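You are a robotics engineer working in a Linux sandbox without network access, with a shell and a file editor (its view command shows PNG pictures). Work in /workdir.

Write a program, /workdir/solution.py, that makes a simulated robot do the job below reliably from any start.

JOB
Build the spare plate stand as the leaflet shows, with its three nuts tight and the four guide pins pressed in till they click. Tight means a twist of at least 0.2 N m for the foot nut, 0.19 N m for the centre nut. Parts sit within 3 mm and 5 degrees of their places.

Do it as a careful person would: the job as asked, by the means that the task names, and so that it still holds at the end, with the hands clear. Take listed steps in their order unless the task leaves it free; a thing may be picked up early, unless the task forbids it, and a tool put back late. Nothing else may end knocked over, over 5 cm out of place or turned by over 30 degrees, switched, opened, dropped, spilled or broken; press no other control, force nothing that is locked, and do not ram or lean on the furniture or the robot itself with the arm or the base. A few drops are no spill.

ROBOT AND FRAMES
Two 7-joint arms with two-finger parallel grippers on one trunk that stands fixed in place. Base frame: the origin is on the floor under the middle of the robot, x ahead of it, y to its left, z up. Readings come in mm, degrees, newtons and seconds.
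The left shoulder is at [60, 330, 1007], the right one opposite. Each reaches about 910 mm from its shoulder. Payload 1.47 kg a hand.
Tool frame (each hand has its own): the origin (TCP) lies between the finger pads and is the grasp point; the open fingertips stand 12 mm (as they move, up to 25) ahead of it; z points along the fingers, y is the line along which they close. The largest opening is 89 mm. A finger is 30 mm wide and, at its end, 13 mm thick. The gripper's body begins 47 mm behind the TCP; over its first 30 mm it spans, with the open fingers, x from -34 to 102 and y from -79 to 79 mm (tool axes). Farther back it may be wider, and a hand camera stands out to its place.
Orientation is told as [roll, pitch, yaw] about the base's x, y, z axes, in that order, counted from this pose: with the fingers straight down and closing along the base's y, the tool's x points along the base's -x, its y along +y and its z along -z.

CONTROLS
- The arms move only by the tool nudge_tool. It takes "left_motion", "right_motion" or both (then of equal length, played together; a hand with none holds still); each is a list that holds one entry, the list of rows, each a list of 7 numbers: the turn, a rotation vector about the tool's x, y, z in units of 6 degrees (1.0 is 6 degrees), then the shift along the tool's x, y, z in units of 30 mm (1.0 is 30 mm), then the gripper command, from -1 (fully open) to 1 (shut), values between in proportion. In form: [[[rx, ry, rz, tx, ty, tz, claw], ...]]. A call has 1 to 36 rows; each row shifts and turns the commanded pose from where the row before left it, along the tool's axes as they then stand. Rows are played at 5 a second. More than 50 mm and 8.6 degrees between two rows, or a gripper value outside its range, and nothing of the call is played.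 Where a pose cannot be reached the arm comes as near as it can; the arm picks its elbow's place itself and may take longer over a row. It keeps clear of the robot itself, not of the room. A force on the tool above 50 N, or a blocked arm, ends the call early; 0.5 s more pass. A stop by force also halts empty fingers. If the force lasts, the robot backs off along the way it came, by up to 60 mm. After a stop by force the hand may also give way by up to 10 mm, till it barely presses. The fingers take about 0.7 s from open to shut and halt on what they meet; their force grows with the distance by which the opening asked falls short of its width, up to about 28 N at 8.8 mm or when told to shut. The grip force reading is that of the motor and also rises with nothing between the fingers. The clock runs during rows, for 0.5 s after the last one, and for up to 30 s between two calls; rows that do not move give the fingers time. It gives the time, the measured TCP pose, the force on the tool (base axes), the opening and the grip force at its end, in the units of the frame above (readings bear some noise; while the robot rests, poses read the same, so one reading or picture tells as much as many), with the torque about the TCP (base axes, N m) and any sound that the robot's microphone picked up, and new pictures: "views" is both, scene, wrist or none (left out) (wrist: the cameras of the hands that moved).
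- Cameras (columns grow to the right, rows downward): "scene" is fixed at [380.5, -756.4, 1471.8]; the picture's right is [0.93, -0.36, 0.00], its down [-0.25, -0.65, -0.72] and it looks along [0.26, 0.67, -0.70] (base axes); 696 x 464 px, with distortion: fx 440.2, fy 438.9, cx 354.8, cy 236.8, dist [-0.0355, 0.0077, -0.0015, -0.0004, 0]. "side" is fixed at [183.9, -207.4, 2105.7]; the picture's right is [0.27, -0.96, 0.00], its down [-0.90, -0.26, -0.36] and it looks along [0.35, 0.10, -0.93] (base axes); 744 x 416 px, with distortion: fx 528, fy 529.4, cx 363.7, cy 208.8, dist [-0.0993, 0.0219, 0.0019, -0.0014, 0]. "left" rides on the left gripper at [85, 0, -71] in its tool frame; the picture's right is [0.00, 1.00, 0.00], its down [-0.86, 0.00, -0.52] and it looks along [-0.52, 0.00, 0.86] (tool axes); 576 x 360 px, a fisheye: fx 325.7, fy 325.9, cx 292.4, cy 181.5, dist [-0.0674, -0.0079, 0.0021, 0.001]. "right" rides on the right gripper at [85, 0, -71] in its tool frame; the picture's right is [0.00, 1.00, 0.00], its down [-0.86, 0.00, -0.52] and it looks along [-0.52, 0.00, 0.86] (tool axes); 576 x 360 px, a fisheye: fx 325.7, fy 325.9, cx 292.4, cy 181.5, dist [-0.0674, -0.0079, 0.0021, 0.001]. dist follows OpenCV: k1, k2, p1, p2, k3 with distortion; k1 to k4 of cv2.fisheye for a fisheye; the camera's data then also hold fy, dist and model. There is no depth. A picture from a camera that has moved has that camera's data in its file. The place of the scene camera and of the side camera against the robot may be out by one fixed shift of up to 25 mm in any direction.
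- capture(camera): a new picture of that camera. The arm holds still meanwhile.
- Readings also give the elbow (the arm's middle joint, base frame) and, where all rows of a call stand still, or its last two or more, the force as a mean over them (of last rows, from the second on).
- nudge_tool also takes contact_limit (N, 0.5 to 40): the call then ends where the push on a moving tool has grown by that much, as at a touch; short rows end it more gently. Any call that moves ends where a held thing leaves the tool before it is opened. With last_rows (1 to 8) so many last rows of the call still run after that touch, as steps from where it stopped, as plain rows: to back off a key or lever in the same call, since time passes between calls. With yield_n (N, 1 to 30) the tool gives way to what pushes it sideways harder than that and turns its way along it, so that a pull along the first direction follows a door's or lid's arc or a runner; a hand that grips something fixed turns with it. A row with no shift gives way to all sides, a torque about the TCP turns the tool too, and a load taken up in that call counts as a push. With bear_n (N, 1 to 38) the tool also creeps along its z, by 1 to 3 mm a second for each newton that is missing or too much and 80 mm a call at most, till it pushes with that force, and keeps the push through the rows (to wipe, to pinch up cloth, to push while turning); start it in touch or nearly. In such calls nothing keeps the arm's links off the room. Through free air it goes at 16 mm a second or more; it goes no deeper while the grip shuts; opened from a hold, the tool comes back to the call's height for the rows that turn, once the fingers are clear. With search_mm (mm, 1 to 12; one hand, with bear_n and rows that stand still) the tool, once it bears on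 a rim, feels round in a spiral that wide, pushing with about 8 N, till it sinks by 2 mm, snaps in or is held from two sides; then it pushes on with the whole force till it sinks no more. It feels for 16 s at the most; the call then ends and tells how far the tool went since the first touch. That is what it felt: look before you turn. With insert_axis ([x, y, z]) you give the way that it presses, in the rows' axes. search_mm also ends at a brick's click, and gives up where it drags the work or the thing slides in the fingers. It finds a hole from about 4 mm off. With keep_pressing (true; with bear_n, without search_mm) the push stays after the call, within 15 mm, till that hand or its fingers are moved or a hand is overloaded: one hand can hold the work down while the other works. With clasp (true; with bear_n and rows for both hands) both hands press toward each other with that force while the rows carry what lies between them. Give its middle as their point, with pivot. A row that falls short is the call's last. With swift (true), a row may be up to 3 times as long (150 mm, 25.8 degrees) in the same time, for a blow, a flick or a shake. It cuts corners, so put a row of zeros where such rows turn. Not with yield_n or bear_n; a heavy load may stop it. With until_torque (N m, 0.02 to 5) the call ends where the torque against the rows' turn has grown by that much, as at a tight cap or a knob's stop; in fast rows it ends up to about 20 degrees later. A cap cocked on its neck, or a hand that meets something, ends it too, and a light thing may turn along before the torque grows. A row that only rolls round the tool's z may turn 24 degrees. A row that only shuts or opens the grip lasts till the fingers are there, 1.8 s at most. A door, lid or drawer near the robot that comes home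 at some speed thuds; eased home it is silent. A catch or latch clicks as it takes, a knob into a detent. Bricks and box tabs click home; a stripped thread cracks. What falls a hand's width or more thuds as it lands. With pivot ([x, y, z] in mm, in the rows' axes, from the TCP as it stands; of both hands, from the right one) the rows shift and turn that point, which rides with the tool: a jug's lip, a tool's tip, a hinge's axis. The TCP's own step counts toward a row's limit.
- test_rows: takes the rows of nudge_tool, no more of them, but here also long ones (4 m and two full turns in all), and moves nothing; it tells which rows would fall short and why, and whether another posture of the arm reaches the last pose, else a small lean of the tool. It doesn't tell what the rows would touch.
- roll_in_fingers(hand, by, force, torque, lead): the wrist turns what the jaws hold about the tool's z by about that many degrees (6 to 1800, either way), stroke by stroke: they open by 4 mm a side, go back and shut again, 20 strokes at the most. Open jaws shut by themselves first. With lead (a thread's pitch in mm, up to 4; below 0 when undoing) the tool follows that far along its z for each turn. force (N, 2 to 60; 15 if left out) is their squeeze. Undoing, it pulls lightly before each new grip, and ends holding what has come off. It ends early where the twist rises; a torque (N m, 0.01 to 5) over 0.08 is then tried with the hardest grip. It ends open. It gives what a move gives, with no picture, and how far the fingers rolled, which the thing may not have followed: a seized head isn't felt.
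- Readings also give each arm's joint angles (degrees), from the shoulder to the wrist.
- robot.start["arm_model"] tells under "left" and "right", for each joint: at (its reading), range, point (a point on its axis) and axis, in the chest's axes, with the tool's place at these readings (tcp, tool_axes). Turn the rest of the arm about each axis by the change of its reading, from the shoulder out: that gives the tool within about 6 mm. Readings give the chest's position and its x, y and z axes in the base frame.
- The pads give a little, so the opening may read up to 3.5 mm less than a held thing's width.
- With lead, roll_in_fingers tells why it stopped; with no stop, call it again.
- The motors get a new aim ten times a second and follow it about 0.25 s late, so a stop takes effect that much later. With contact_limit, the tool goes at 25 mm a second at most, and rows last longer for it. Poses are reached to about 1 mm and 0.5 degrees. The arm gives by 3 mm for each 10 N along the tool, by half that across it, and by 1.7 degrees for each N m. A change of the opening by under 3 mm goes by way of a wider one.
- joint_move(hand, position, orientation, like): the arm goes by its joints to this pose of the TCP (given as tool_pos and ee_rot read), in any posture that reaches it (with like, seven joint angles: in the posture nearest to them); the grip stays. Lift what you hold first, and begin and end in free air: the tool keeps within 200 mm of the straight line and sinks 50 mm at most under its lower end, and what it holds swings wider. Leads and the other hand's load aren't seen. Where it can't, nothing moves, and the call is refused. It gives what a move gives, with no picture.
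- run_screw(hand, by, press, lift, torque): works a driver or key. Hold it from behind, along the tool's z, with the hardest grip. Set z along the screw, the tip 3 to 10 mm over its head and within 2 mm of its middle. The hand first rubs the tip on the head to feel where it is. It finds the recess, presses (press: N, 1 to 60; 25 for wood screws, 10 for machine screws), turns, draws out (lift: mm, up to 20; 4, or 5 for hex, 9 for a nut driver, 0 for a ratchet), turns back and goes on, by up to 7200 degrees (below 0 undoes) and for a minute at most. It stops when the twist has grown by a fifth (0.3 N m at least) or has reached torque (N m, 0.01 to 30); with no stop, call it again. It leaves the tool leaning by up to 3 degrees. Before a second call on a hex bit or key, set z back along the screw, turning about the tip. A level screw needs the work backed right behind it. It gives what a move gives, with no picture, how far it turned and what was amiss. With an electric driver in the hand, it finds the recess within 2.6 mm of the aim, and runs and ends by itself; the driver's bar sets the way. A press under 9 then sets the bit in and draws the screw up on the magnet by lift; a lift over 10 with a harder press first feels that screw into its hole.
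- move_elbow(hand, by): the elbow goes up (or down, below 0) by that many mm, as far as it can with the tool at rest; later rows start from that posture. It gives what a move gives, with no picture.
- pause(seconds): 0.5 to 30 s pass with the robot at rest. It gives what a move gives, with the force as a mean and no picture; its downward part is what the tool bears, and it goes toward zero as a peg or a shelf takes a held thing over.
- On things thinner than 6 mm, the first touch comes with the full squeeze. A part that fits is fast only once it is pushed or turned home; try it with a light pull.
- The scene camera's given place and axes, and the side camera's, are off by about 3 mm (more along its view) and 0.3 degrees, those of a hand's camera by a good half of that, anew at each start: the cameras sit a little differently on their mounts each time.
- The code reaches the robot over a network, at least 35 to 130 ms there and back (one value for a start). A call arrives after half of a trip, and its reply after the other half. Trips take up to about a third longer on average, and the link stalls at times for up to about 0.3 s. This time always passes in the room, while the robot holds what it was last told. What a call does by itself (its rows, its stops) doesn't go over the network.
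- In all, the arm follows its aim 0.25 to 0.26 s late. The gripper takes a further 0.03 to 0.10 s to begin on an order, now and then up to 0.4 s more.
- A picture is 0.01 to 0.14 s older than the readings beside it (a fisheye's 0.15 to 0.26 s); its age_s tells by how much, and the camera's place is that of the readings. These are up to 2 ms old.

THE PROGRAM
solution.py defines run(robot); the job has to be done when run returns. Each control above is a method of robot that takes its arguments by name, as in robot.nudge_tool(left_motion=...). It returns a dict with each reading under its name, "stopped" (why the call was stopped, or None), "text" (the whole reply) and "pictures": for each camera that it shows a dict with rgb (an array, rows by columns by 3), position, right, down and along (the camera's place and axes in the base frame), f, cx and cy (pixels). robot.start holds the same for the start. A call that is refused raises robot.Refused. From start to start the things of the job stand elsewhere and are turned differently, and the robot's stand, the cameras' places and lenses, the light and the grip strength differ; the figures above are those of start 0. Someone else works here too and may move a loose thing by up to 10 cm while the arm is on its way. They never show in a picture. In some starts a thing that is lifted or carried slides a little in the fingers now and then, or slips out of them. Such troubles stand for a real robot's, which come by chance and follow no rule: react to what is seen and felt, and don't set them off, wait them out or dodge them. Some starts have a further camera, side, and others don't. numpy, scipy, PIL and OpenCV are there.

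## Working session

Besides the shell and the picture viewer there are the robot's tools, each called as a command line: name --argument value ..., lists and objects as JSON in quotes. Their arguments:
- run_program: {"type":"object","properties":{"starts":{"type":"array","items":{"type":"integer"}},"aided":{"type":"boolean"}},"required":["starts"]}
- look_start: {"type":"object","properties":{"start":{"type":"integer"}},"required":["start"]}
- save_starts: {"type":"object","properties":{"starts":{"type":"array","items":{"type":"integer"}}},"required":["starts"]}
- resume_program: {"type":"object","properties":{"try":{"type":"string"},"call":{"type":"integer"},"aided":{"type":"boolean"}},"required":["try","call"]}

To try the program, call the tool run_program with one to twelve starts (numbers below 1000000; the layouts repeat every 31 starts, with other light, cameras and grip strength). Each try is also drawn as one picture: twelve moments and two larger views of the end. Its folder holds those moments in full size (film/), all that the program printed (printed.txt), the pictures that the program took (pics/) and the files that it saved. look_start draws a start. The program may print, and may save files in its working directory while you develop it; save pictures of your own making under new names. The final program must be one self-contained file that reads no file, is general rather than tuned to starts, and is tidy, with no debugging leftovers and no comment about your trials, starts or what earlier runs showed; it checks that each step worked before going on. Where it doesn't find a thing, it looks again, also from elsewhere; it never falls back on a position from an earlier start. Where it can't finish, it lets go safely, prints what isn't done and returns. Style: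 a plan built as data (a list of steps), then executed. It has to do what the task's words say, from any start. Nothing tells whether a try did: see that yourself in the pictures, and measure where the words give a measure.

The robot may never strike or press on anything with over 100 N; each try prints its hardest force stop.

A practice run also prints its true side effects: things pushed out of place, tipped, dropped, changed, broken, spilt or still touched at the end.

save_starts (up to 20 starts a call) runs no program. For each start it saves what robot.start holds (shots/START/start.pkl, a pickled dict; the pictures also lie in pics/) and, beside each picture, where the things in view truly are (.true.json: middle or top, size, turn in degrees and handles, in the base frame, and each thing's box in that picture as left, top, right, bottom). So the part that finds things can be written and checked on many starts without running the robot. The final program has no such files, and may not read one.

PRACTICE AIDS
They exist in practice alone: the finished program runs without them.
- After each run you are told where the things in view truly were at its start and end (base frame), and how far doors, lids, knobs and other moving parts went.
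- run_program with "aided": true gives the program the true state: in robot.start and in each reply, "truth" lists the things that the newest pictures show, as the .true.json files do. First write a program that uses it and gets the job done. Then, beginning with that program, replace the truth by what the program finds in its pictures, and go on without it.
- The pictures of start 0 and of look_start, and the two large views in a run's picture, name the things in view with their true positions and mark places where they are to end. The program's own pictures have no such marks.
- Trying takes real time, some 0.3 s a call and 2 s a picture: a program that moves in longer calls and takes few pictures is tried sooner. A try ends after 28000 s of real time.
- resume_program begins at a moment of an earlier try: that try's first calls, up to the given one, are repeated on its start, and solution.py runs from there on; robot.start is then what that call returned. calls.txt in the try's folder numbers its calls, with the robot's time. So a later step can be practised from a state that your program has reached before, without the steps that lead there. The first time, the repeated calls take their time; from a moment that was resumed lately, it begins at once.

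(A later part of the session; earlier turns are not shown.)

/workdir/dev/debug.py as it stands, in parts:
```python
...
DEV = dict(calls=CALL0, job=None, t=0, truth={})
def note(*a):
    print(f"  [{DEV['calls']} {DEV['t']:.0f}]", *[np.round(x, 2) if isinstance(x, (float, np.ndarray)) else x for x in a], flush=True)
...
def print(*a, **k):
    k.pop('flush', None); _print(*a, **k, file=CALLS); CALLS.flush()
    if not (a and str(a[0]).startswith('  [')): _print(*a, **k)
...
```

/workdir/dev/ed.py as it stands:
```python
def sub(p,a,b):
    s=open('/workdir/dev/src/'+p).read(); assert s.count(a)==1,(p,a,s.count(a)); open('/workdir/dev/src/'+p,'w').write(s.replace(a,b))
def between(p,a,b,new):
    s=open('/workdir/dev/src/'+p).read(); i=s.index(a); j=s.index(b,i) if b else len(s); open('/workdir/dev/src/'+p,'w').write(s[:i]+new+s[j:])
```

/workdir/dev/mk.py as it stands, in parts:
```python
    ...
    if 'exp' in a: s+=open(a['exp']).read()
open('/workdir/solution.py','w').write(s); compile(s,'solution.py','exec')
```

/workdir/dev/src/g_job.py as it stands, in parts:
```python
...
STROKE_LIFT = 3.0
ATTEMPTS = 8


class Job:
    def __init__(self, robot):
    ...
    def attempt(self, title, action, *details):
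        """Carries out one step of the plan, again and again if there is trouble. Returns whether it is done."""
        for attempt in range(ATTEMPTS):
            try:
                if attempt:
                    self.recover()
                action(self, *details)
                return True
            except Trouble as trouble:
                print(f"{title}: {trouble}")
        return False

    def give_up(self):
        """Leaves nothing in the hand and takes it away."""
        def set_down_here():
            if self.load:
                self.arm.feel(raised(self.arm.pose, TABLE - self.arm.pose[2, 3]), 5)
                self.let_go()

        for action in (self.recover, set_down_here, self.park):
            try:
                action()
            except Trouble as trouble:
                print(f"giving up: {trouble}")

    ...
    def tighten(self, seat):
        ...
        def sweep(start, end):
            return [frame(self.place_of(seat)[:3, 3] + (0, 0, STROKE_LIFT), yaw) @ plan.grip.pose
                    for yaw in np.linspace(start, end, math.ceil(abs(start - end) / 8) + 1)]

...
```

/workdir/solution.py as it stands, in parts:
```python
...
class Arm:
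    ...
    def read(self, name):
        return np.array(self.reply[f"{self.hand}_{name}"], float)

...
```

```bash
cd /workdir; cat dev/src/f_planner.py
```

```text
# ---------------------------------------------------------------- planning

HOVER = 60.0
SWING = rod(220, (0, 50), pair(178))
LEANS = (0, *(sign * lean for lean in (10, 18, 25, 32, 39, 46, 55, 65) for sign in (1, -1)))


@dataclass(eq=False)
class Grip:
    """A way to hold a part: the tool's pose in the part's frame, and the fingers' gap while holding and when open."""
    pose: np.ndarray
    width: float
    opening: float
    cost: float


def grips(width, floors, offsets=(0,), yaw=0, slack=(12, 6), cost=0.0):
    """Grips across one pair of faces, leaning about the line of closing, with the fingers' lowest corner at a floor."""
    found = []
    for (rank, floor), offset, pitch, gap in itertools.product(enumerate(floors), offsets, LEANS, slack):
        lean, side = abs(pitch), 1 if pitch < 0 else -1
        pose = tool((0, 0, 0), 0, pitch)
        corner = np.array([offset - side * 15 * (1 - lean / 45), 0, floor])
        pose[:3, 3] = corner - pose[:3, :3] @ (15 * side, 0, fingertip(width))
        found.append(Grip(frame(yaw=yaw) @ pose, width, min(width + gap, OPEN),
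                          cost + (lean / (25 if pitch > 0 else 19)) ** 2 + abs(offset) / 40 + 0.6 * rank + 0.5 * (gap < 10)))
    return found


def both_ways(width, floors, offsets, yaw=0, **options):
    """Grips with the camera on either side."""
    return grips(width, floors, offsets, yaw, **options) + grips(width, floors, np.negative(offsets), yaw + 180, **options)


ALONG_RAIL = (0, -30, 30, -42, 42)
GRIPS = {
    COLUMN: grips(42, (85, 100)) + grips(80, (104,), yaw=90, slack=(9,), cost=3),
    SLIDE: grips(43, (57,), (0, -15, 15)) + grips(81, (57,), yaw=90, slack=(8,), cost=4),
    CARRIER: grips(48, (2.0, 4.0), (0, -20, 20)),
    RAIL: grips(18, (2.5, 6), ALONG_RAIL),
    FOOT_NUT: grips(28, (2.5,)) + grips(28, (2.5, 6), (-7, 7), cost=3),
    CENTRE_NUT: grips(26, (3.0,)) + grips(26, (3.0, 5), (-7, 7), cost=3),
    PIN: grips(14, (13, 19), (0, -8, 8)),
    FLAT_COLUMN: both_ways(80, (8, 16), (5, 25), slack=(9,)),
    FLAT_SLIDE: both_ways(80, (8, 16), (16,), slack=(9,)) + both_ways(72, (8,), (-24,), slack=(12,), cost=3),
    SLIDE_ON_EDGE: both_ways(43, (30, 45), (16,)),
    FOOT_NUT_ON_EDGE: both_ways(28, (2.5,), (0, -11, 11)) + both_ways(16, (6, 16), (0, -10, 10), yaw=90, cost=1),
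    CENTRE_NUT_ON_EDGE: both_ways(26, (2.5,), (0, -11, 11)) + both_ways(12.5, (6, 16), (0, -10, 10), yaw=90, cost=1),
    FOOT_NUT_UPSIDE_DOWN: grips(28, (2.5,), (0, -7, 7)),
    CENTRE_NUT_UPSIDE_DOWN: grips(26, (2.5,), (0, -7, 7)),
    LYING_PIN: (both_ways(14, (2.0,), (0, 5)) + both_ways(14, (2.0,), (-18, -10, 10, 18), slack=(6,), cost=3)
                + both_ways(39, (2.0,), (0, -11, 11), yaw=90, cost=4)),
    RAIL_ON_END: both_ways(18, (65, 85), (15.5,)) + both_ways(18, (95,), (0,)),
    RAIL_ON_SIDE: grips(16, (2.5, 6), ALONG_RAIL),
    RAIL_UPSIDE_DOWN: grips(18, (2.5, 6), ALONG_RAIL),
}


def skew_grips(width, floors, offsets, skews, yaws=(0,)):
    """Grips set askew, whose closing turns a part that the hand cannot get square to."""
    found = []
    for skew, side, offset, yaw in itertools.product(skews, (1, -1), offsets, yaws):
        span = (width + 30 * math.sin(math.radians(skew))) / math.cos(math.radians(skew))
        found += [replace(grip, pose=frame((offset, 0, 0)) @ grip.pose, cost=grip.cost + abs(offset) / 20)
                  for grip in grips(span, floors, yaw=yaw + side * skew, slack=(24, 10))]
    return found


SKEW_GRIPS = {SLIDE: skew_grips(43, (48, 57), (0,), (22, 32)),
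              LYING_PIN: skew_grips(14, (2,), (0, -10, 10), (15, 30, 45), (0, 180)),
              **dict.fromkeys(FLAT_RAILS, skew_grips(18, (3,), (0, -30, 30), (30, 45)))}


@dataclass(eq=False)
class Move:
    """One carrying of a part: which hand, how it holds the part, and the part's pose at the end."""
    thing: Thing
    hand: str
    grip: Grip
    held: np.ndarray
    goal: np.ndarray
    cost: float
    purpose: str = "fit"


def symmetries(kind):
    return np.array([frame(yaw=yaw) for yaw in range(0, 360, 360 // kind.turns)])


def room_around(hand, poses, riding, solids, rise=0.0):
    """For each tool pose and each solid, the room left by the palm, the forearm and what else rides with the tool."""
    links = Posture(hand, poses).links
    forearm = solids.distances(links.reshape(-1, 3)).T.reshape(*links.shape[:2], -1).min(axis=1) - LINK_RADIUS
    return np.minimum((PALM + riding).gaps(poses, solids, rise), forearm)


def crowding(hand, poses, grip, solids, rise, own=Solids()):
    """How tight it is to come down to each pose, close, open and rise again: 0 with room to spare, infinite if impossible."""
    room = np.concatenate([room_around(hand, poses, fingers(grip.opening) + fingers(grip.width + 1), solids, rise),
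                           room_around(hand, poses, fingers(grip.opening), own.grown(-0.5), rise)], axis=1)
    return np.where(room.min(axis=1) < 0.6, np.inf, 3 * ((1 - room / 5).clip(0) ** 2).sum(axis=1))


class Options:
    """The costs of holding a part with one hand at each of a set of poses, worked out only as far as needed."""

    def __init__(self, hand, choices, poses, solids, rise, own=Solids()):
        self.hand, self.choices, self.poses, self.rise, self.own = hand, choices, poses, rise, own
        self.solids = solids.near(poses[0, :3, 3], 480)
        self.tools = poses[None] @ np.array([grip.pose for grip in choices])[:, None]
        self.strain = np.maximum(*(Posture(hand, raised(self.tools, by)).strain for by in (0, rise))).reshape(len(choices), -1)

    def best(self, index, limit):
        """The cheapest pose for a grip and its cost, which is infinite if there is none under the limit."""
        costs = np.where(self.strain[index] < limit, self.strain[index], np.inf)
        possible = np.isfinite(costs)
        if possible.any():
            costs[possible] += crowding(self.hand, self.tools[index, possible], self.choices[index], self.solids, self.rise, self.own)
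        return self.poses[costs.argmin()], costs.min()


def plan_carry(bench, thing, goals, rise, limit=30.0, choices=None):
    """The best way to carry a thing to one of the goals in one go, or None."""
    choices, turns, others, best = choices or GRIPS[thing.kind], symmetries(thing.kind), bench.obstacles(thing), None
    for hand in HANDS:
        picks = Options(hand, choices, thing.pose @ turns, others, HOVER, thing.solids)
        puts = Options(hand, choices, np.concatenate([goal @ turns for goal in goals]), others, rise)
        bounds = np.array([grip.cost for grip in choices]) + picks.strain.min(axis=1) + puts.strain.min(axis=1)
        for index in np.argsort(bounds):
            grip = choices[index]
            if bounds[index] + 2 >= limit:
                break
            end, put_cost = puts.best(index, limit - grip.cost - picks.strain[index].min())
            start, pick_cost = picks.best(index, limit - grip.cost - put_cost)
            if grip.cost + pick_cost + put_cost < limit:
                limit, turn = grip.cost + pick_cost + put_cost, inv(thing.pose) @ start
                best = Move(thing, hand, grip, turn @ grip.pose, end @ inv(turn), limit)
    return best


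def free_poses(bench, thing, kind, count=14):
    """Groups of poses on bare table for the thing as that kind, those with most room and nearest to both arms first."""
    others = bench.solids(thing)
    if kind.height > 50:
        others += SWING.at(bench.all(BASE)[0].pose)
    edge = 30 + kind.radius / 2
    xs, ys = (np.arange(low + edge, high - edge, 20) for low, high in (bench.xs, bench.ys))
    spots = np.stack(np.meshgrid(xs, ys, [TABLE]), -1).reshape(-1, 3)
    room = np.minimum(others.distance(spots + (0, 0, 6)) - kind.radius, spots[:, 0] - xs[0])
    costs = np.max([norm(spots - shoulder(hand), axis=1) for hand in HANDS], axis=0) - 4 * room.clip(max=40)
    for _ in range(count):
        spot = spots[costs.argmin()]
        costs[norm(spots - spot, axis=1) < 50] = np.inf
        poses = np.array([frame(spot, yaw) for yaw in range(0, 360 // kind.turns, 30)])
        poses = poses[kind.solids.gaps(poses, others).min(axis=1) > 12]
        if len(poses):
            yield list(poses)


def can_lift(bench, thing, limit=50.0, choices=None):
    return plan_carry(bench, thing, [thing.pose], HOVER, limit, choices)


def plan_staging(bench, thing, works, limit=30.0):
    """The best way to set a thing down elsewhere on the table so that works() then holds, or None."""
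    start, best = thing.pose, None
    for poses in free_poses(bench, thing, thing.kind) if can_lift(bench, thing) else ():
        while poses and (move := plan_carry(bench, thing, poses, HOVER, best.cost - 2 if best else limit)):
            thing.pose = move.goal
            best = replace(move, purpose="stage") if works() else best
            thing.pose = start
            poses = [pose for pose in poses if min(turn_between(pose @ turn, move.goal) for turn in symmetries(thing.kind)) > 1]
    return best


def tipping(kind):
    """The frame of the kind that a fallen part becomes, in its present frame."""
    return kind.posture @ inv(kind.becomes.posture)


def tipped(kind, pose):
    """The pose of a fallen part that is set down as the kind it becomes at that pose. A nut is let go just above the table."""
    return raised(pose, 6 if kind.upright in NUTS else 0) @ inv(tipping(kind))


@functools.cache
def tipping_grips(kind):
    """The grips with which the hand clears the table both before and after a quarter turn."""
    table, ends = slab(2000, 2000, (-100, 0)), (frame()[None], tipped(kind, frame()) @ symmetries(kind))
    return [grip for grip in GRIPS[kind]
            if all((PALM + fingers(grip.width + 1)).gaps(poses @ grip.pose, table).max() > 0.6 for poses in ends)]


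def plan_tipping(bench, thing, limit):
    """The best way to give a fallen part a quarter turn and set it down, or None."""
    kind, choices, best = thing.kind, tipping_grips(thing.kind), None
    for poses in free_poses(bench, thing, kind.becomes) if can_lift(bench, thing, limit, choices) else ():
        goals = [tipped(kind, pose @ turn) for pose in poses for turn in symmetries(kind.becomes)]
        best = plan_carry(bench, thing, goals, HOVER, best.cost - 2 if best else limit, choices) or best
    return best and replace(best, purpose="tip")


def plan_clearing(bench, places, works, *but):
    """A way to move aside one loose part near one of the places so that works() then holds, or None."""
    def distance(thing):
        return thing.solids.distance(places).min()

    for thing in sorted(bench.things, key=distance):
        if thing.loose and thing.kind in GRIPS and thing not in but and distance(thing) < 250:
            bench.things.remove(thing)
            helps = works()
            bench.things.append(thing)
            move = helps and plan_staging(bench, thing, works)
            if move:
                return move
    return None


def plan_twist(bench, thing):
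    """A skew grip that turns a thing where it lies, or None."""
    choices, best = SKEW_GRIPS.get(thing.kind), None
    swept = rod(2 * thing.kind.radius, (1, 10)).gaps(thing.pose[None], bench.solids(thing))
    for hand in HANDS if choices and (swept.min() > 0 or thing.kind is LYING_PIN) else ():
        picks = Options(hand, choices, thing.pose @ symmetries(thing.kind), bench.obstacles(thing), HOVER, thing.solids)
        for index, grip in enumerate(choices):
            start, cost = picks.best(index, 10)
            if cost + grip.cost < (best.cost if best else np.inf):
                best = Move(thing, hand, grip, inv(thing.pose) @ start @ grip.pose, thing.pose, cost + grip.cost, "twist")
    return best


def plan_righting(bench, thing):
    """The next move toward standing a fallen part up, or None."""
    if not can_lift(bench, thing):
        return plan_clearing(bench, [thing.place], lambda: can_lift(bench, thing), thing)
    return (plan_tipping(bench, thing, 16) or plan_staging(bench, thing, lambda: plan_tipping(bench, thing, 14))
            or plan_tipping(bench, thing, 40))


def plan_fetching(bench, thing):
    """A move that brings a thing nearer if the hands could not get at it past the finished stand, or None."""
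    stand = Thing(FINISHED_STAND, bench.all(BASE)[0].pose, loose=False)
    later = replace(bench, things=[stand] + [other for other in bench.things if not other.loose])
    if can_lift(later, thing, 12):
        return None
    return plan_staging(bench, thing, lambda: can_lift(later, thing, 4)) or plan_twist(bench, thing)


def plan_move(bench, things, goal, rise):
    """The next move that brings one of the things to the goal or nearer to it, or None."""
    moves = itertools.chain([plan_fitting(bench, [thing for thing in things if not thing.kind.becomes], goal, rise)],
                            (plan_righting(bench, thing) for thing in things if thing.kind.becomes),
                            (plan_twist(bench, thing) for thing in things))
    return next(filter(None, moves), None)


def plan_fitting(bench, things, goal, rise):
    """The best way to carry one of the things to the goal, or a move that makes this easier, or None."""
    best = None
    for thing in sorted(things, key=lambda thing: norm(thing.place - goal[:3, 3])):
        best = plan_carry(bench, thing, [goal], rise, best.cost - 1 if best else 30) or best
    is_tall = any(thing.kind.height > 50 for thing in things)
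    if best and best.cost < (5 if is_tall else 9):
        return best
    for thing in things:
        limit = best.cost - 3 if best else 30

        def works():
            return plan_carry(bench, thing, [goal], rise, limit)

        move = plan_staging(bench, thing, works, limit + 5 * is_tall) or plan_clearing(bench, [thing.place, goal[:3, 3]], works, thing)
        if move:
            return move
    return best


@dataclass(eq=False)
class Strokes:
    """How a nut is turned: the hand, the grip, the yaws between which it swings and the yaw at which it comes and goes."""
    hand: str
    grip: Grip
    first: float
    last: float
    entry: float


def plan_strokes(bench, kind, seated, *but):
    """The best strokes with which to turn a nut down to its seat, or None."""
    best, best_score = None, -np.inf
    solids = bench.obstacles(*but).near(seated[:3, 3], 400)
    for hand, grip in itertools.product(HANDS, GRIPS[kind]):
        if grip.cost >= 3 or grip.opening < grip.width + 10:
            continue
        yaws = outward(hand, seated[:3, 3]) + np.arange(140, -141, -10)
        poses = np.array([frame(seated[:3, 3], yaw) @ grip.pose for yaw in yaws])
        costs, entries = (Posture(hand, raised(poses, rise)).strain + crowding(hand, poses, grip, solids, rise) for rise in (10, HOVER))
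        for first, steps in itertools.product(range(len(yaws)), range(4, 13)):
            run = slice(first, first + steps + 1)
            score = 4 * math.log(steps) - costs[run].max() - entries[run].min() / 2 - grip.cost / 2
            if first + steps < len(yaws) and score > best_score:
                best, best_score = Strokes(hand, grip, *yaws[run][[0, -1, entries[run].argmin()]]), score
    return best


def legs(pose, top):
    """Ways from a pose up to a height: straight, slanting along the tool, or with a step aside first."""
    rise = top - pose[2, 3]
    yield [pose, raised(pose, rise)]
    yield [pose, shifted(pose, (*(-min(rise, 120) * pose[:2, 2]), rise))]
    for distance, angle in itertools.product((40, 90), range(0, 360, 45)):
        aside = shifted(pose, distance * frame(yaw=angle)[:3, 0])
        yield [pose, aside, raised(aside, rise)]


def route(hand, start, end, riding, solids, pits=None):
    """A path that keeps the hand and what it holds well clear of everything: up, across and down, low and plain if it can be.

    With a load, pits are the places not to carry it over, and a low way round is better than a high way across.
    """
    ends = np.array([start, end])
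    end_room = room_around(hand, ends, riding, solids)
    if end_room[1].min() < -2:
        raise Trouble("there is no room for the hand")

    def best_of(ways, enough):
        best = -np.inf, None, None
        for stops in ways:
            path = [pose for a, b in zip(stops, stops[1:]) if not np.allclose(a, b) for pose in line(hand, a, b, 36)]
            path = np.array(within_reach(hand, path or stops[-1:]))
            room, away = room_around(hand, path, riding, solids), norm(path[:, :3, 3] - ends[:, None, :3, 3], axis=2)
            needed, wanted = (np.minimum(cap, (end_room[:, None].clip(max=near) - 1 + gain * away[..., None]).min(axis=0))
                              for cap, near, gain in ((6, 3, 0.02), (28, 8, 0.25)))
            score = (room - wanted).min() + 50 * min((room - needed).min(), 0)
            if pits:
                score -= 3 * (pits.distance(path[away.min(axis=0) > 30, :3, 3]) < 0).sum()
            if score > best[0] + 2:
                best = score, stops, list(path)
            if best[0] >= enough:
                break
        return best

    def ways_round():
        (x, y, _), turning = end[:3, 3], line(hand, start, end, turn=1)
        spots = sorted(itertools.product(x + np.arange(-120, 241, 60), y + np.arange(-240, 241, 60)),
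                       key=lambda spot: norm(ends[:, :2, 3] - spot, axis=1).sum())
        for top, spot, pose in itertools.product((low, low + 40), spots[:36], (end, turning[len(turning) // 2])):
            yield [start, raised(start, top - start[2, 3]), shifted(pose, (*spot, top) - pose[:3, 3]), raised(end, top - end[2, 3]), end]

    def crossings(enough):
        for pull, top in itertools.product((0, 120), np.arange(low, max(low, 1120) + 1, 30)):
            up, down = (best_of(legs(pose, top), enough)[1] for pose in (start, end))
            yield up + [shifted(leg[-1], (-pull, 0, 0)) for leg in (up, down)] + down[::-1]

    low, score = max(start[2, 3], end[2, 3]), -np.inf
    if pits and low < TABLE + 130:
        score, _, path = best_of(itertools.chain(itertools.islice(crossings(-12), 2), ways_round()), -2)
    if score < -14:
        score, _, path = best_of(crossings(-12), -2)
    if score < -150:
        raise Trouble("there is no clear path")
    return path
```

View /workdir/start0/pics/000_scene.png

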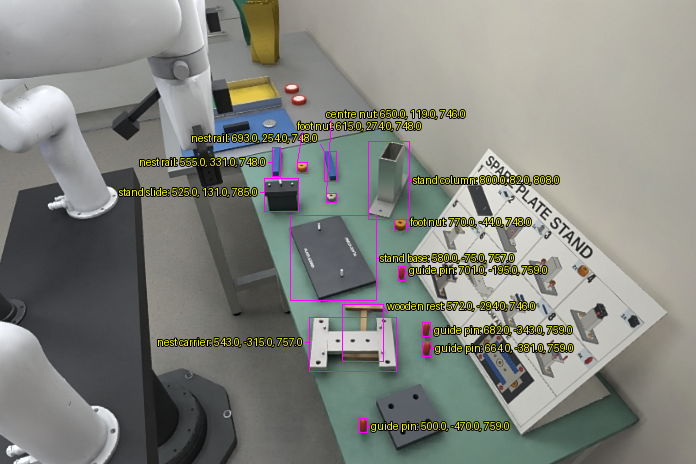

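```bash
cd /workdir; ls runs/031_start90 | head -20; ls runs/031_start90/film; cat dev/src/c_vision.py
```

```text
calls.txt
film
film.png
pics
printed.txt
solution.py
states.pkl
trace.txt
views.pkl
00_0s.png
01_53s.png
02_111s.png
03_181s.png
04_254s.png
05_395s.png
06_544s.png
07_794s.png
08_934s.png
09_1150s.png
10_1345s.png
11_1594s.png


# ---------------------------------------------------------------- pictures

# Log colour against the table's: red over green, blue over green, brightness.
PALETTE = (("table", 0.0, 0.0, -0.1), ("table", 0.02, 0.0, -0.7), ("metal", 0.23, 0.06, 0.1), ("dark", 0.2, 0.13, -0.65),
           ("blue", -0.2, 0.5, -0.3), ("red", 1.2, -0.1, -0.9), ("orange", 0.62, -0.8, 0.0), ("wood", 0.47, -0.25, 0.0))
UNKNOWN = len(PALETTE)
# How many pixels from its expected place an edge is looked for, round by round.
CLOSE, WIDE = (6, 4, 3, 2, 2), (12, 8, 5, 3, 2, 2)


def has_colour(labels, colours):
    return np.array([entry[0] in colours for entry in PALETTE] + [False])[labels]


class View:
    """One picture of a hand camera, with the solids of the hand that may stand in its way."""

    def __init__(self, picture, fingers, mount, offset=0.0):
        axes = np.array([picture["right"], picture["down"], picture["along"]], float).T
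        self.given = frame(np.add(picture["position"], offset))
        self.given[:3, :3] = Rotation.from_matrix(axes).as_matrix()
        self.focal, self.middle = np.array([picture["f"], picture["fy"]]), np.array([picture["cx"], picture["cy"]])
        self.lens = np.append(np.array(picture["dist"])[::-1], 1)
        self.fingers, self.mount = fingers, mount
        self.image = np.sqrt(np.asarray(picture["rgb"], np.float32) + 4)
        self.size = np.array(self.image.shape[1::-1])
        self.labels = self.classify(picture["rgb"])
        self.labels[~self.holds(np.indices(self.size).T, 0)] = UNKNOWN
        self.labels[self.covered_by(fingers)] = UNKNOWN

    @property
    def pose(self):
        return self.given @ self.mount

    @staticmethod
    def classify(rgb):
        red, green, blue = cv2.split(np.log(cv2.GaussianBlur(np.asarray(rgb, np.float32), (0, 0), 0.7) + 4))
        colour = np.stack([red - green, blue - green, green], -1)
        table = (np.abs(colour[..., 0] + 0.22) < 0.11) & (np.abs(colour[..., 1] + 0.14) < 0.12) & (green > 4)
        colour -= np.median(colour[table], axis=0) if table.sum() > 500 else (-0.2, -0.14, 4.9)
        return np.argmin([norm((colour - entry[1:]) * (1, 1, 0.25), axis=-1) for entry in PALETTE], axis=0).astype(np.uint8)

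    def project(self, points):
        pose = self.pose
        seen = (points - pose[:3, 3]) @ pose[:3, :3]
        radius = np.hypot(seen[..., 0], seen[..., 1]) + 1e-9
        angle = np.minimum(np.arctan2(radius, seen[..., 2]), 1.4)
        return seen[..., :2] * (angle * np.polyval(self.lens, angle ** 2) / radius)[..., None] * self.focal + self.middle

    def holds(self, pixels, border=4):
        return ((pixels > border) & (pixels < self.size - 1 - border)).all(axis=-1) & (norm(pixels - self.middle, axis=-1) < 310)

    def covered_by(self, solids, margin=2):
        covered = np.zeros_like(self.labels)
        for solid in solids:
            cv2.fillConvexPoly(covered, cv2.convexHull(np.round(self.project(solid.rims(15)[:, 0])).astype(np.int32)), 1)
        return cv2.dilate(covered, np.ones((2 * margin + 1,) * 2, np.uint8)) > 0

    def overlap(self, kind, pose, region):
        """How well a thing at a pose covers the pixels of its colours within a region of the picture, from 0 to 1."""
        covered = self.covered_by(kind.solids.at(pose), 0) & (self.labels != UNKNOWN)
        coloured = has_colour(self.labels, kind.colours) & (region | covered)
        return (covered & coloured).sum() / max((covered | coloured).sum(), 1)

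    def shows(self, points, solids):
        """For each point, whether it is in the picture and hidden by neither the fingers nor the solids."""
        return self.holds(self.project(points)) & ~(solids + self.fingers).hides(self.pose[:3, 3], points)

    def has_colour(self, points, colours):
        columns, rows = np.round(self.project(points)).astype(int).T
        return has_colour(self.labels[rows, columns], colours)

    def sample(self, pixels):
        return cv2.remap(self.image, pixels.astype(np.float32), None, cv2.INTER_CUBIC, borderMode=cv2.BORDER_REPLICATE)

    def find_edges(self, pixels, normals, reach):
        """For each pixel, the offset along its normal to the nearest clear edge, and that edge's contrast."""
        offsets = np.arange(-reach - 1.5, reach + 1.6, 0.5)
        line = pixels[:, None] + offsets[:, None] * normals[:, None]
        sideways = normals[:, None, ::-1] * (1, -1)
        profile = sum(self.sample(line + side * sideways) for side in (-1, 0, 1)) / 3
        slope = norm(profile[:, 4:] - profile[:, :-4], axis=2)
        before, here, after = slope[:, :-2], slope[:, 1:-1], slope[:, 2:]
        peaks = np.where((here >= before) & (here > after), here, 0)
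        best = np.argmax(np.minimum(peaks, 2.5) * np.exp(-(offsets[3:-3] / reach) ** 2), axis=1)
        before, here, after, contrast = (a[np.arange(len(best)), best] for a in (before, here, after, peaks))
        return offsets[3:-3][best] + np.clip(0.25 * (after - before) / (2 * here - before - after + 1e-6), -0.5, 0.5), contrast


def outline(kind, pose, view, others):
    """The points of a thing's edges that a view shows, and their directions, in the thing's frame."""
    eye = apply(inv(pose), view.pose[:3, 3])
    places, one, two = kind.edges.transpose(1, 0, 2)
    rows = [(places, np.cross(one, two), one + two)]
    for solid in kind.solids:
        seen_from, (radius, _, half) = solid.local([eye])[0, 0], solid.halves[0]
        distance = norm(seen_from[:2])
        if solid.rounds[0] and distance > 2 * radius:
            for side in (1, -1):
                facing = solid.poses[0] @ frame(yaw=heading(seen_from) + side * math.degrees(math.acos(radius / distance)))
                line = apply(facing, [(radius, 0, along) for along in np.arange(1 - half, half, 2)])
                rows.append((line, *(np.tile(facing[:3, axis], (len(line), 1)) for axis in (2, 0))))
    places, directions, outward = (np.concatenate(column) for column in zip(*rows))
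    keep = view.shows(apply(pose, places + (0.3 + kind.bevel) * outward), kind.solids.at(pose) + others)
    keep &= kind.faint.distance(places) > 0
    return places[keep], directions[keep]


def align(kind, views, others, place, freedom, reaches):
    """Finds the amounts for which the thing's edges, set out by place(amounts), meet those in the views.

    Returns the amounts and the share of the expected edge points that the views confirm. A rail's ends count like its sides.
    """
    freedom = np.array(freedom, float)
    amounts, support = np.zeros(len(freedom)), 0.0
    for reach in reaches:
        pose, sightings = place(amounts), []
        for view in views:
            points, directions = outline(kind, pose, view, others)
            if len(points):
                pixels = view.project(apply(pose, points))
                normals = (view.project(apply(pose, points + directions)) - pixels)[:, ::-1] * (1, -1)
                normals /= norm(normals, axis=1, keepdims=True) + 1e-9
                offsets, contrast = view.find_edges(pixels, normals, reach)
                sightings.append((view, points, normals, (pixels * normals).sum(axis=1) + offsets, contrast, directions))
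        if sum(len(s[1]) for s in sightings) < 12:
            return amounts, 0.0
        contrast, directions = (np.concatenate([s[column] for s in sightings]) for column in (4, 5))
        ends = (np.abs(directions[:, 0]) < 0.5) & (kind in FLAT_RAILS)
        emphasis = np.where(ends, np.clip((~ends).sum() / max(ends.sum(), 1), 1, 10), 1)

        def errors(trial):
            pose = place(trial)
            return np.concatenate([(view.project(apply(pose, points)) * normals).sum(axis=1) - edge
                                   for view, points, normals, edge, *_ in sightings])

        error = errors(amounts)
        slopes = np.array([(errors(amounts + step) - error) * 100 for step in np.diag(freedom) / 100]).T
        change = np.zeros(len(freedom))
        for _ in range(6):
            weight = emphasis * np.clip(contrast - 0.2, 0, 1) / (1 + ((error + slopes @ change) / (0.3 * reach)) ** 2)
            change = -np.linalg.solve(slopes.T @ (weight[:, None] * slopes) + 4 * np.eye(len(freedom)),
                                      slopes.T @ (weight * error) + 4 * amounts / (freedom + 1e-9))
        amounts = amounts + change * freedom
        support = np.average((np.abs(error + slopes @ change) < 1.2) & (contrast > 0.35), weights=emphasis)
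    return amounts, support


def refine(kind, pose, views, others, freedom, reaches, pivot=None):
    """Fits a thing's pose to the views. Freedom is how far it may shift and turn in the pivot's frame.

    A rail that fits badly is also tried where, along its length, it best covers the blue.
    """
    pivot = frame(pose[:3, 3], heading(pose[:3, 0])) if pivot is None else pivot

    def fit(start):
        def place(amounts):
            return pivot @ twist(amounts) @ inv(pivot) @ start

        amounts, support = align(kind, views, others, place, freedom, reaches)
        return place(amounts), support

    pose, support = fit(pose)
    if kind in FLAT_RAILS and 0.25 < support < 0.75:
        regions = [view.covered_by(kind.solids.grown((16, 0, 0)).at(pose)) for view in views]
        other = fit(max((pose @ frame((shift, 0, 0)) for shift in sorted(range(-16, 17), key=abs)),
                        key=lambda trial: sum(view.overlap(kind, trial, region) for view, region in zip(views, regions))))
        if other[1] > support + 0.1:
            return other
    return pose, support


def calibrate(pose, views, others):
    """Finds how a camera really sits on its hand from its views of the base. Returns that and the base's pose."""
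    def place(amounts):
        for view in views:
            view.mount = twist(amounts[3:])
        return pose @ frame((amounts[0], amounts[1], 0), amounts[2])

    amounts, support = align(BASE, views, others, place, (10, 10, 3, 2, 2, 2, 0.2, 0.2, 0.2), CLOSE)
    return twist(amounts[3:]), place(amounts), support


class Chart:
    """What the views show over a region of the table, on level planes, with known things left out."""
    CELL = 2.0

    def __init__(self, views, xs, ys):
        self.views, self.labels = views, [view.labels.copy() for view in views]
        xs, ys = (low + self.CELL * np.arange(4 * int((high - low) / self.CELL / 4)) for low, high in (xs, ys))
        self.grid = np.stack(np.meshgrid(xs, ys, [0.0]), -1)[:, :, 0]
        self.pixels = {}

    def leave_out(self, thing):
        for view, labels in zip(self.views, self.labels):
            labels[view.covered_by(thing.solids) & has_colour(labels, ("table", *thing.kind.colours))] = UNKNOWN

    def level(self, height):
        """The label that each view gives to each cell of a plane."""
        if height not in self.pixels:
            sparse = cv2.resize(self.grid, None, fx=0.25, fy=0.25) + (0, 0, TABLE + height)
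            self.pixels[height] = [cv2.resize(view.project(sparse).astype(np.float32), None, fx=4, fy=4) for view in self.views]
        return np.array([cv2.remap(labels, pixels, None, cv2.INTER_NEAREST, borderValue=UNKNOWN)
                         for labels, pixels in zip(self.labels, self.pixels[height])])

    def share(self, height, colours):
        """For each cell, the share of the views with one of the colours there, and whether any view shows it."""
        labels = self.level(height)
        known = (labels != UNKNOWN).sum(axis=0)
        wanted = has_colour(labels, colours).sum(axis=0)
        return (wanted / np.maximum(known, 1)).astype(np.float32), known > 0

    def candidates(self, kind, lift, count=3):
        """How well and at which poses a thing, lifted that far off the table, best matches the colours."""
        half = int(kind.radius / self.CELL) + 7
        cells = np.stack(np.meshgrid(*2 * [np.arange(-half, half + 1) * self.CELL], [0.0]), -1).reshape(-1, 3)
        tops = np.zeros(len(cells))
        for height in np.arange(2, kind.height + 1, 2):
            tops[kind.solids.distance(cells + (0, 0, height - 1)) < 0] = height
        filled = (kind.holes.distance(cells + np.outer(tops - 1, (0, 0, 1))) > 0).reshape(2 * half + 1, -1)
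        tops, layers = tops.reshape(filled.shape), []
        for height in np.unique(tops[tops > 0]):
            face, above = np.uint8(tops == height), np.uint8(tops >= height)
            if face.sum() > 0.12 * (tops > 0).sum():
                own, known = self.share(lift + height, kind.colours)
                table = np.minimum(2 * self.share(lift + height, ("table",))[0], 1)
                ring = cv2.dilate(face, np.ones((9, 9))) > cv2.dilate(above, np.ones((3, 3)))
                layers += [(face * filled, np.where(known, own, 0.45), 1.0), (ring, np.where(known, table, 0.5), 0.7)]
        best, best_yaw = np.zeros(self.grid.shape[:2], np.float32), np.zeros(self.grid.shape[:2])
        for yaw in [0.0] if kind.is_round else np.arange(0, 360 / kind.turns, min(12, 200 / half)):
            turn, score = cv2.getRotationMatrix2D((half, half), -float(yaw), 1), 0
            for mask, values, weight in layers:
                mask = cv2.warpAffine(mask.astype(np.float32), turn, mask.shape)
                score = score + weight * cv2.filter2D(values, -1, mask / mask.sum(), borderType=cv2.BORDER_CONSTANT)
            score = score / sum(layer[2] for layer in layers)
            best_yaw[score > best], best = yaw, np.maximum(best, score)
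        for _ in range(count):
            cell = np.unravel_index(best.argmax(), best.shape)
            pose = frame(self.grid[cell] + (0, 0, TABLE + lift), best_yaw[cell])
            for flip in (0, 180) if kind.turns == 1 else (0,):
                yield best[cell] - 0.05 * bool(flip), turned(pose, apply(pose, cells[tops.ravel() > 0].mean(axis=0)), flip)
            best[norm(self.grid - self.grid[cell], axis=-1) < max(0.6 * half * self.CELL, 14)] = 0
```

```bash
cd /workdir; cp -r dev/src dev/src_bak7; cat > /tmp/e.py <<'EOF'
exec(open('dev/ed.py').read())
sub('g_job.py', "math.ceil(abs(start - end) / 8) + 1)]", "math.ceil(abs(start - end) / 6) + 1)]")
sub('g_job.py', """                action(self, *details)
                return True
            except Trouble as trouble:""", """                action(self, *details)
                return True
            except MISHAPS as trouble:""")
sub('g_job.py', """                action()
            except Trouble as trouble:""", """                action()
            except MISHAPS as trouble:""")
sub('g_job.py', "ATTEMPTS = 8\n", "ATTEMPTS = 8\n# A picture that shows nothing usable can also make the arithmetic fail.\nMISHAPS = (Trouble, ArithmeticError, LookupError, ValueError)\n")
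EOF
python /tmp/e.py
cat >> dev/debug.py <<'EOF'
_attempt = Job.attempt
def attempt(self, title, action, *details):
    def guarded(job, *d):
        try: action(job, *d)
        except Trouble: raise
        except Exception: print('EXC', traceback.format_exc()[-700:]); raise
    return _attempt(self, title, guarded, *details)
Job.attempt = attempt
EOF
python - <<'EOF'
import re
p='/workdir/dev/mk.py'; s=open(p).read()
s=s.replace("open('/workdir/solution.py','w')","if 'final' in a: s=''.join(l for l in s.splitlines(True) if not l.strip().startswith(('note(','DEV[')))\nopen('/workdir/solution.py','w')")
open(p,'w').write(s)
EOF
python dev/mk.py final; grep -c "note(\|DEV" solution.py; python dev/mk.py quiet
```

```text
0
```

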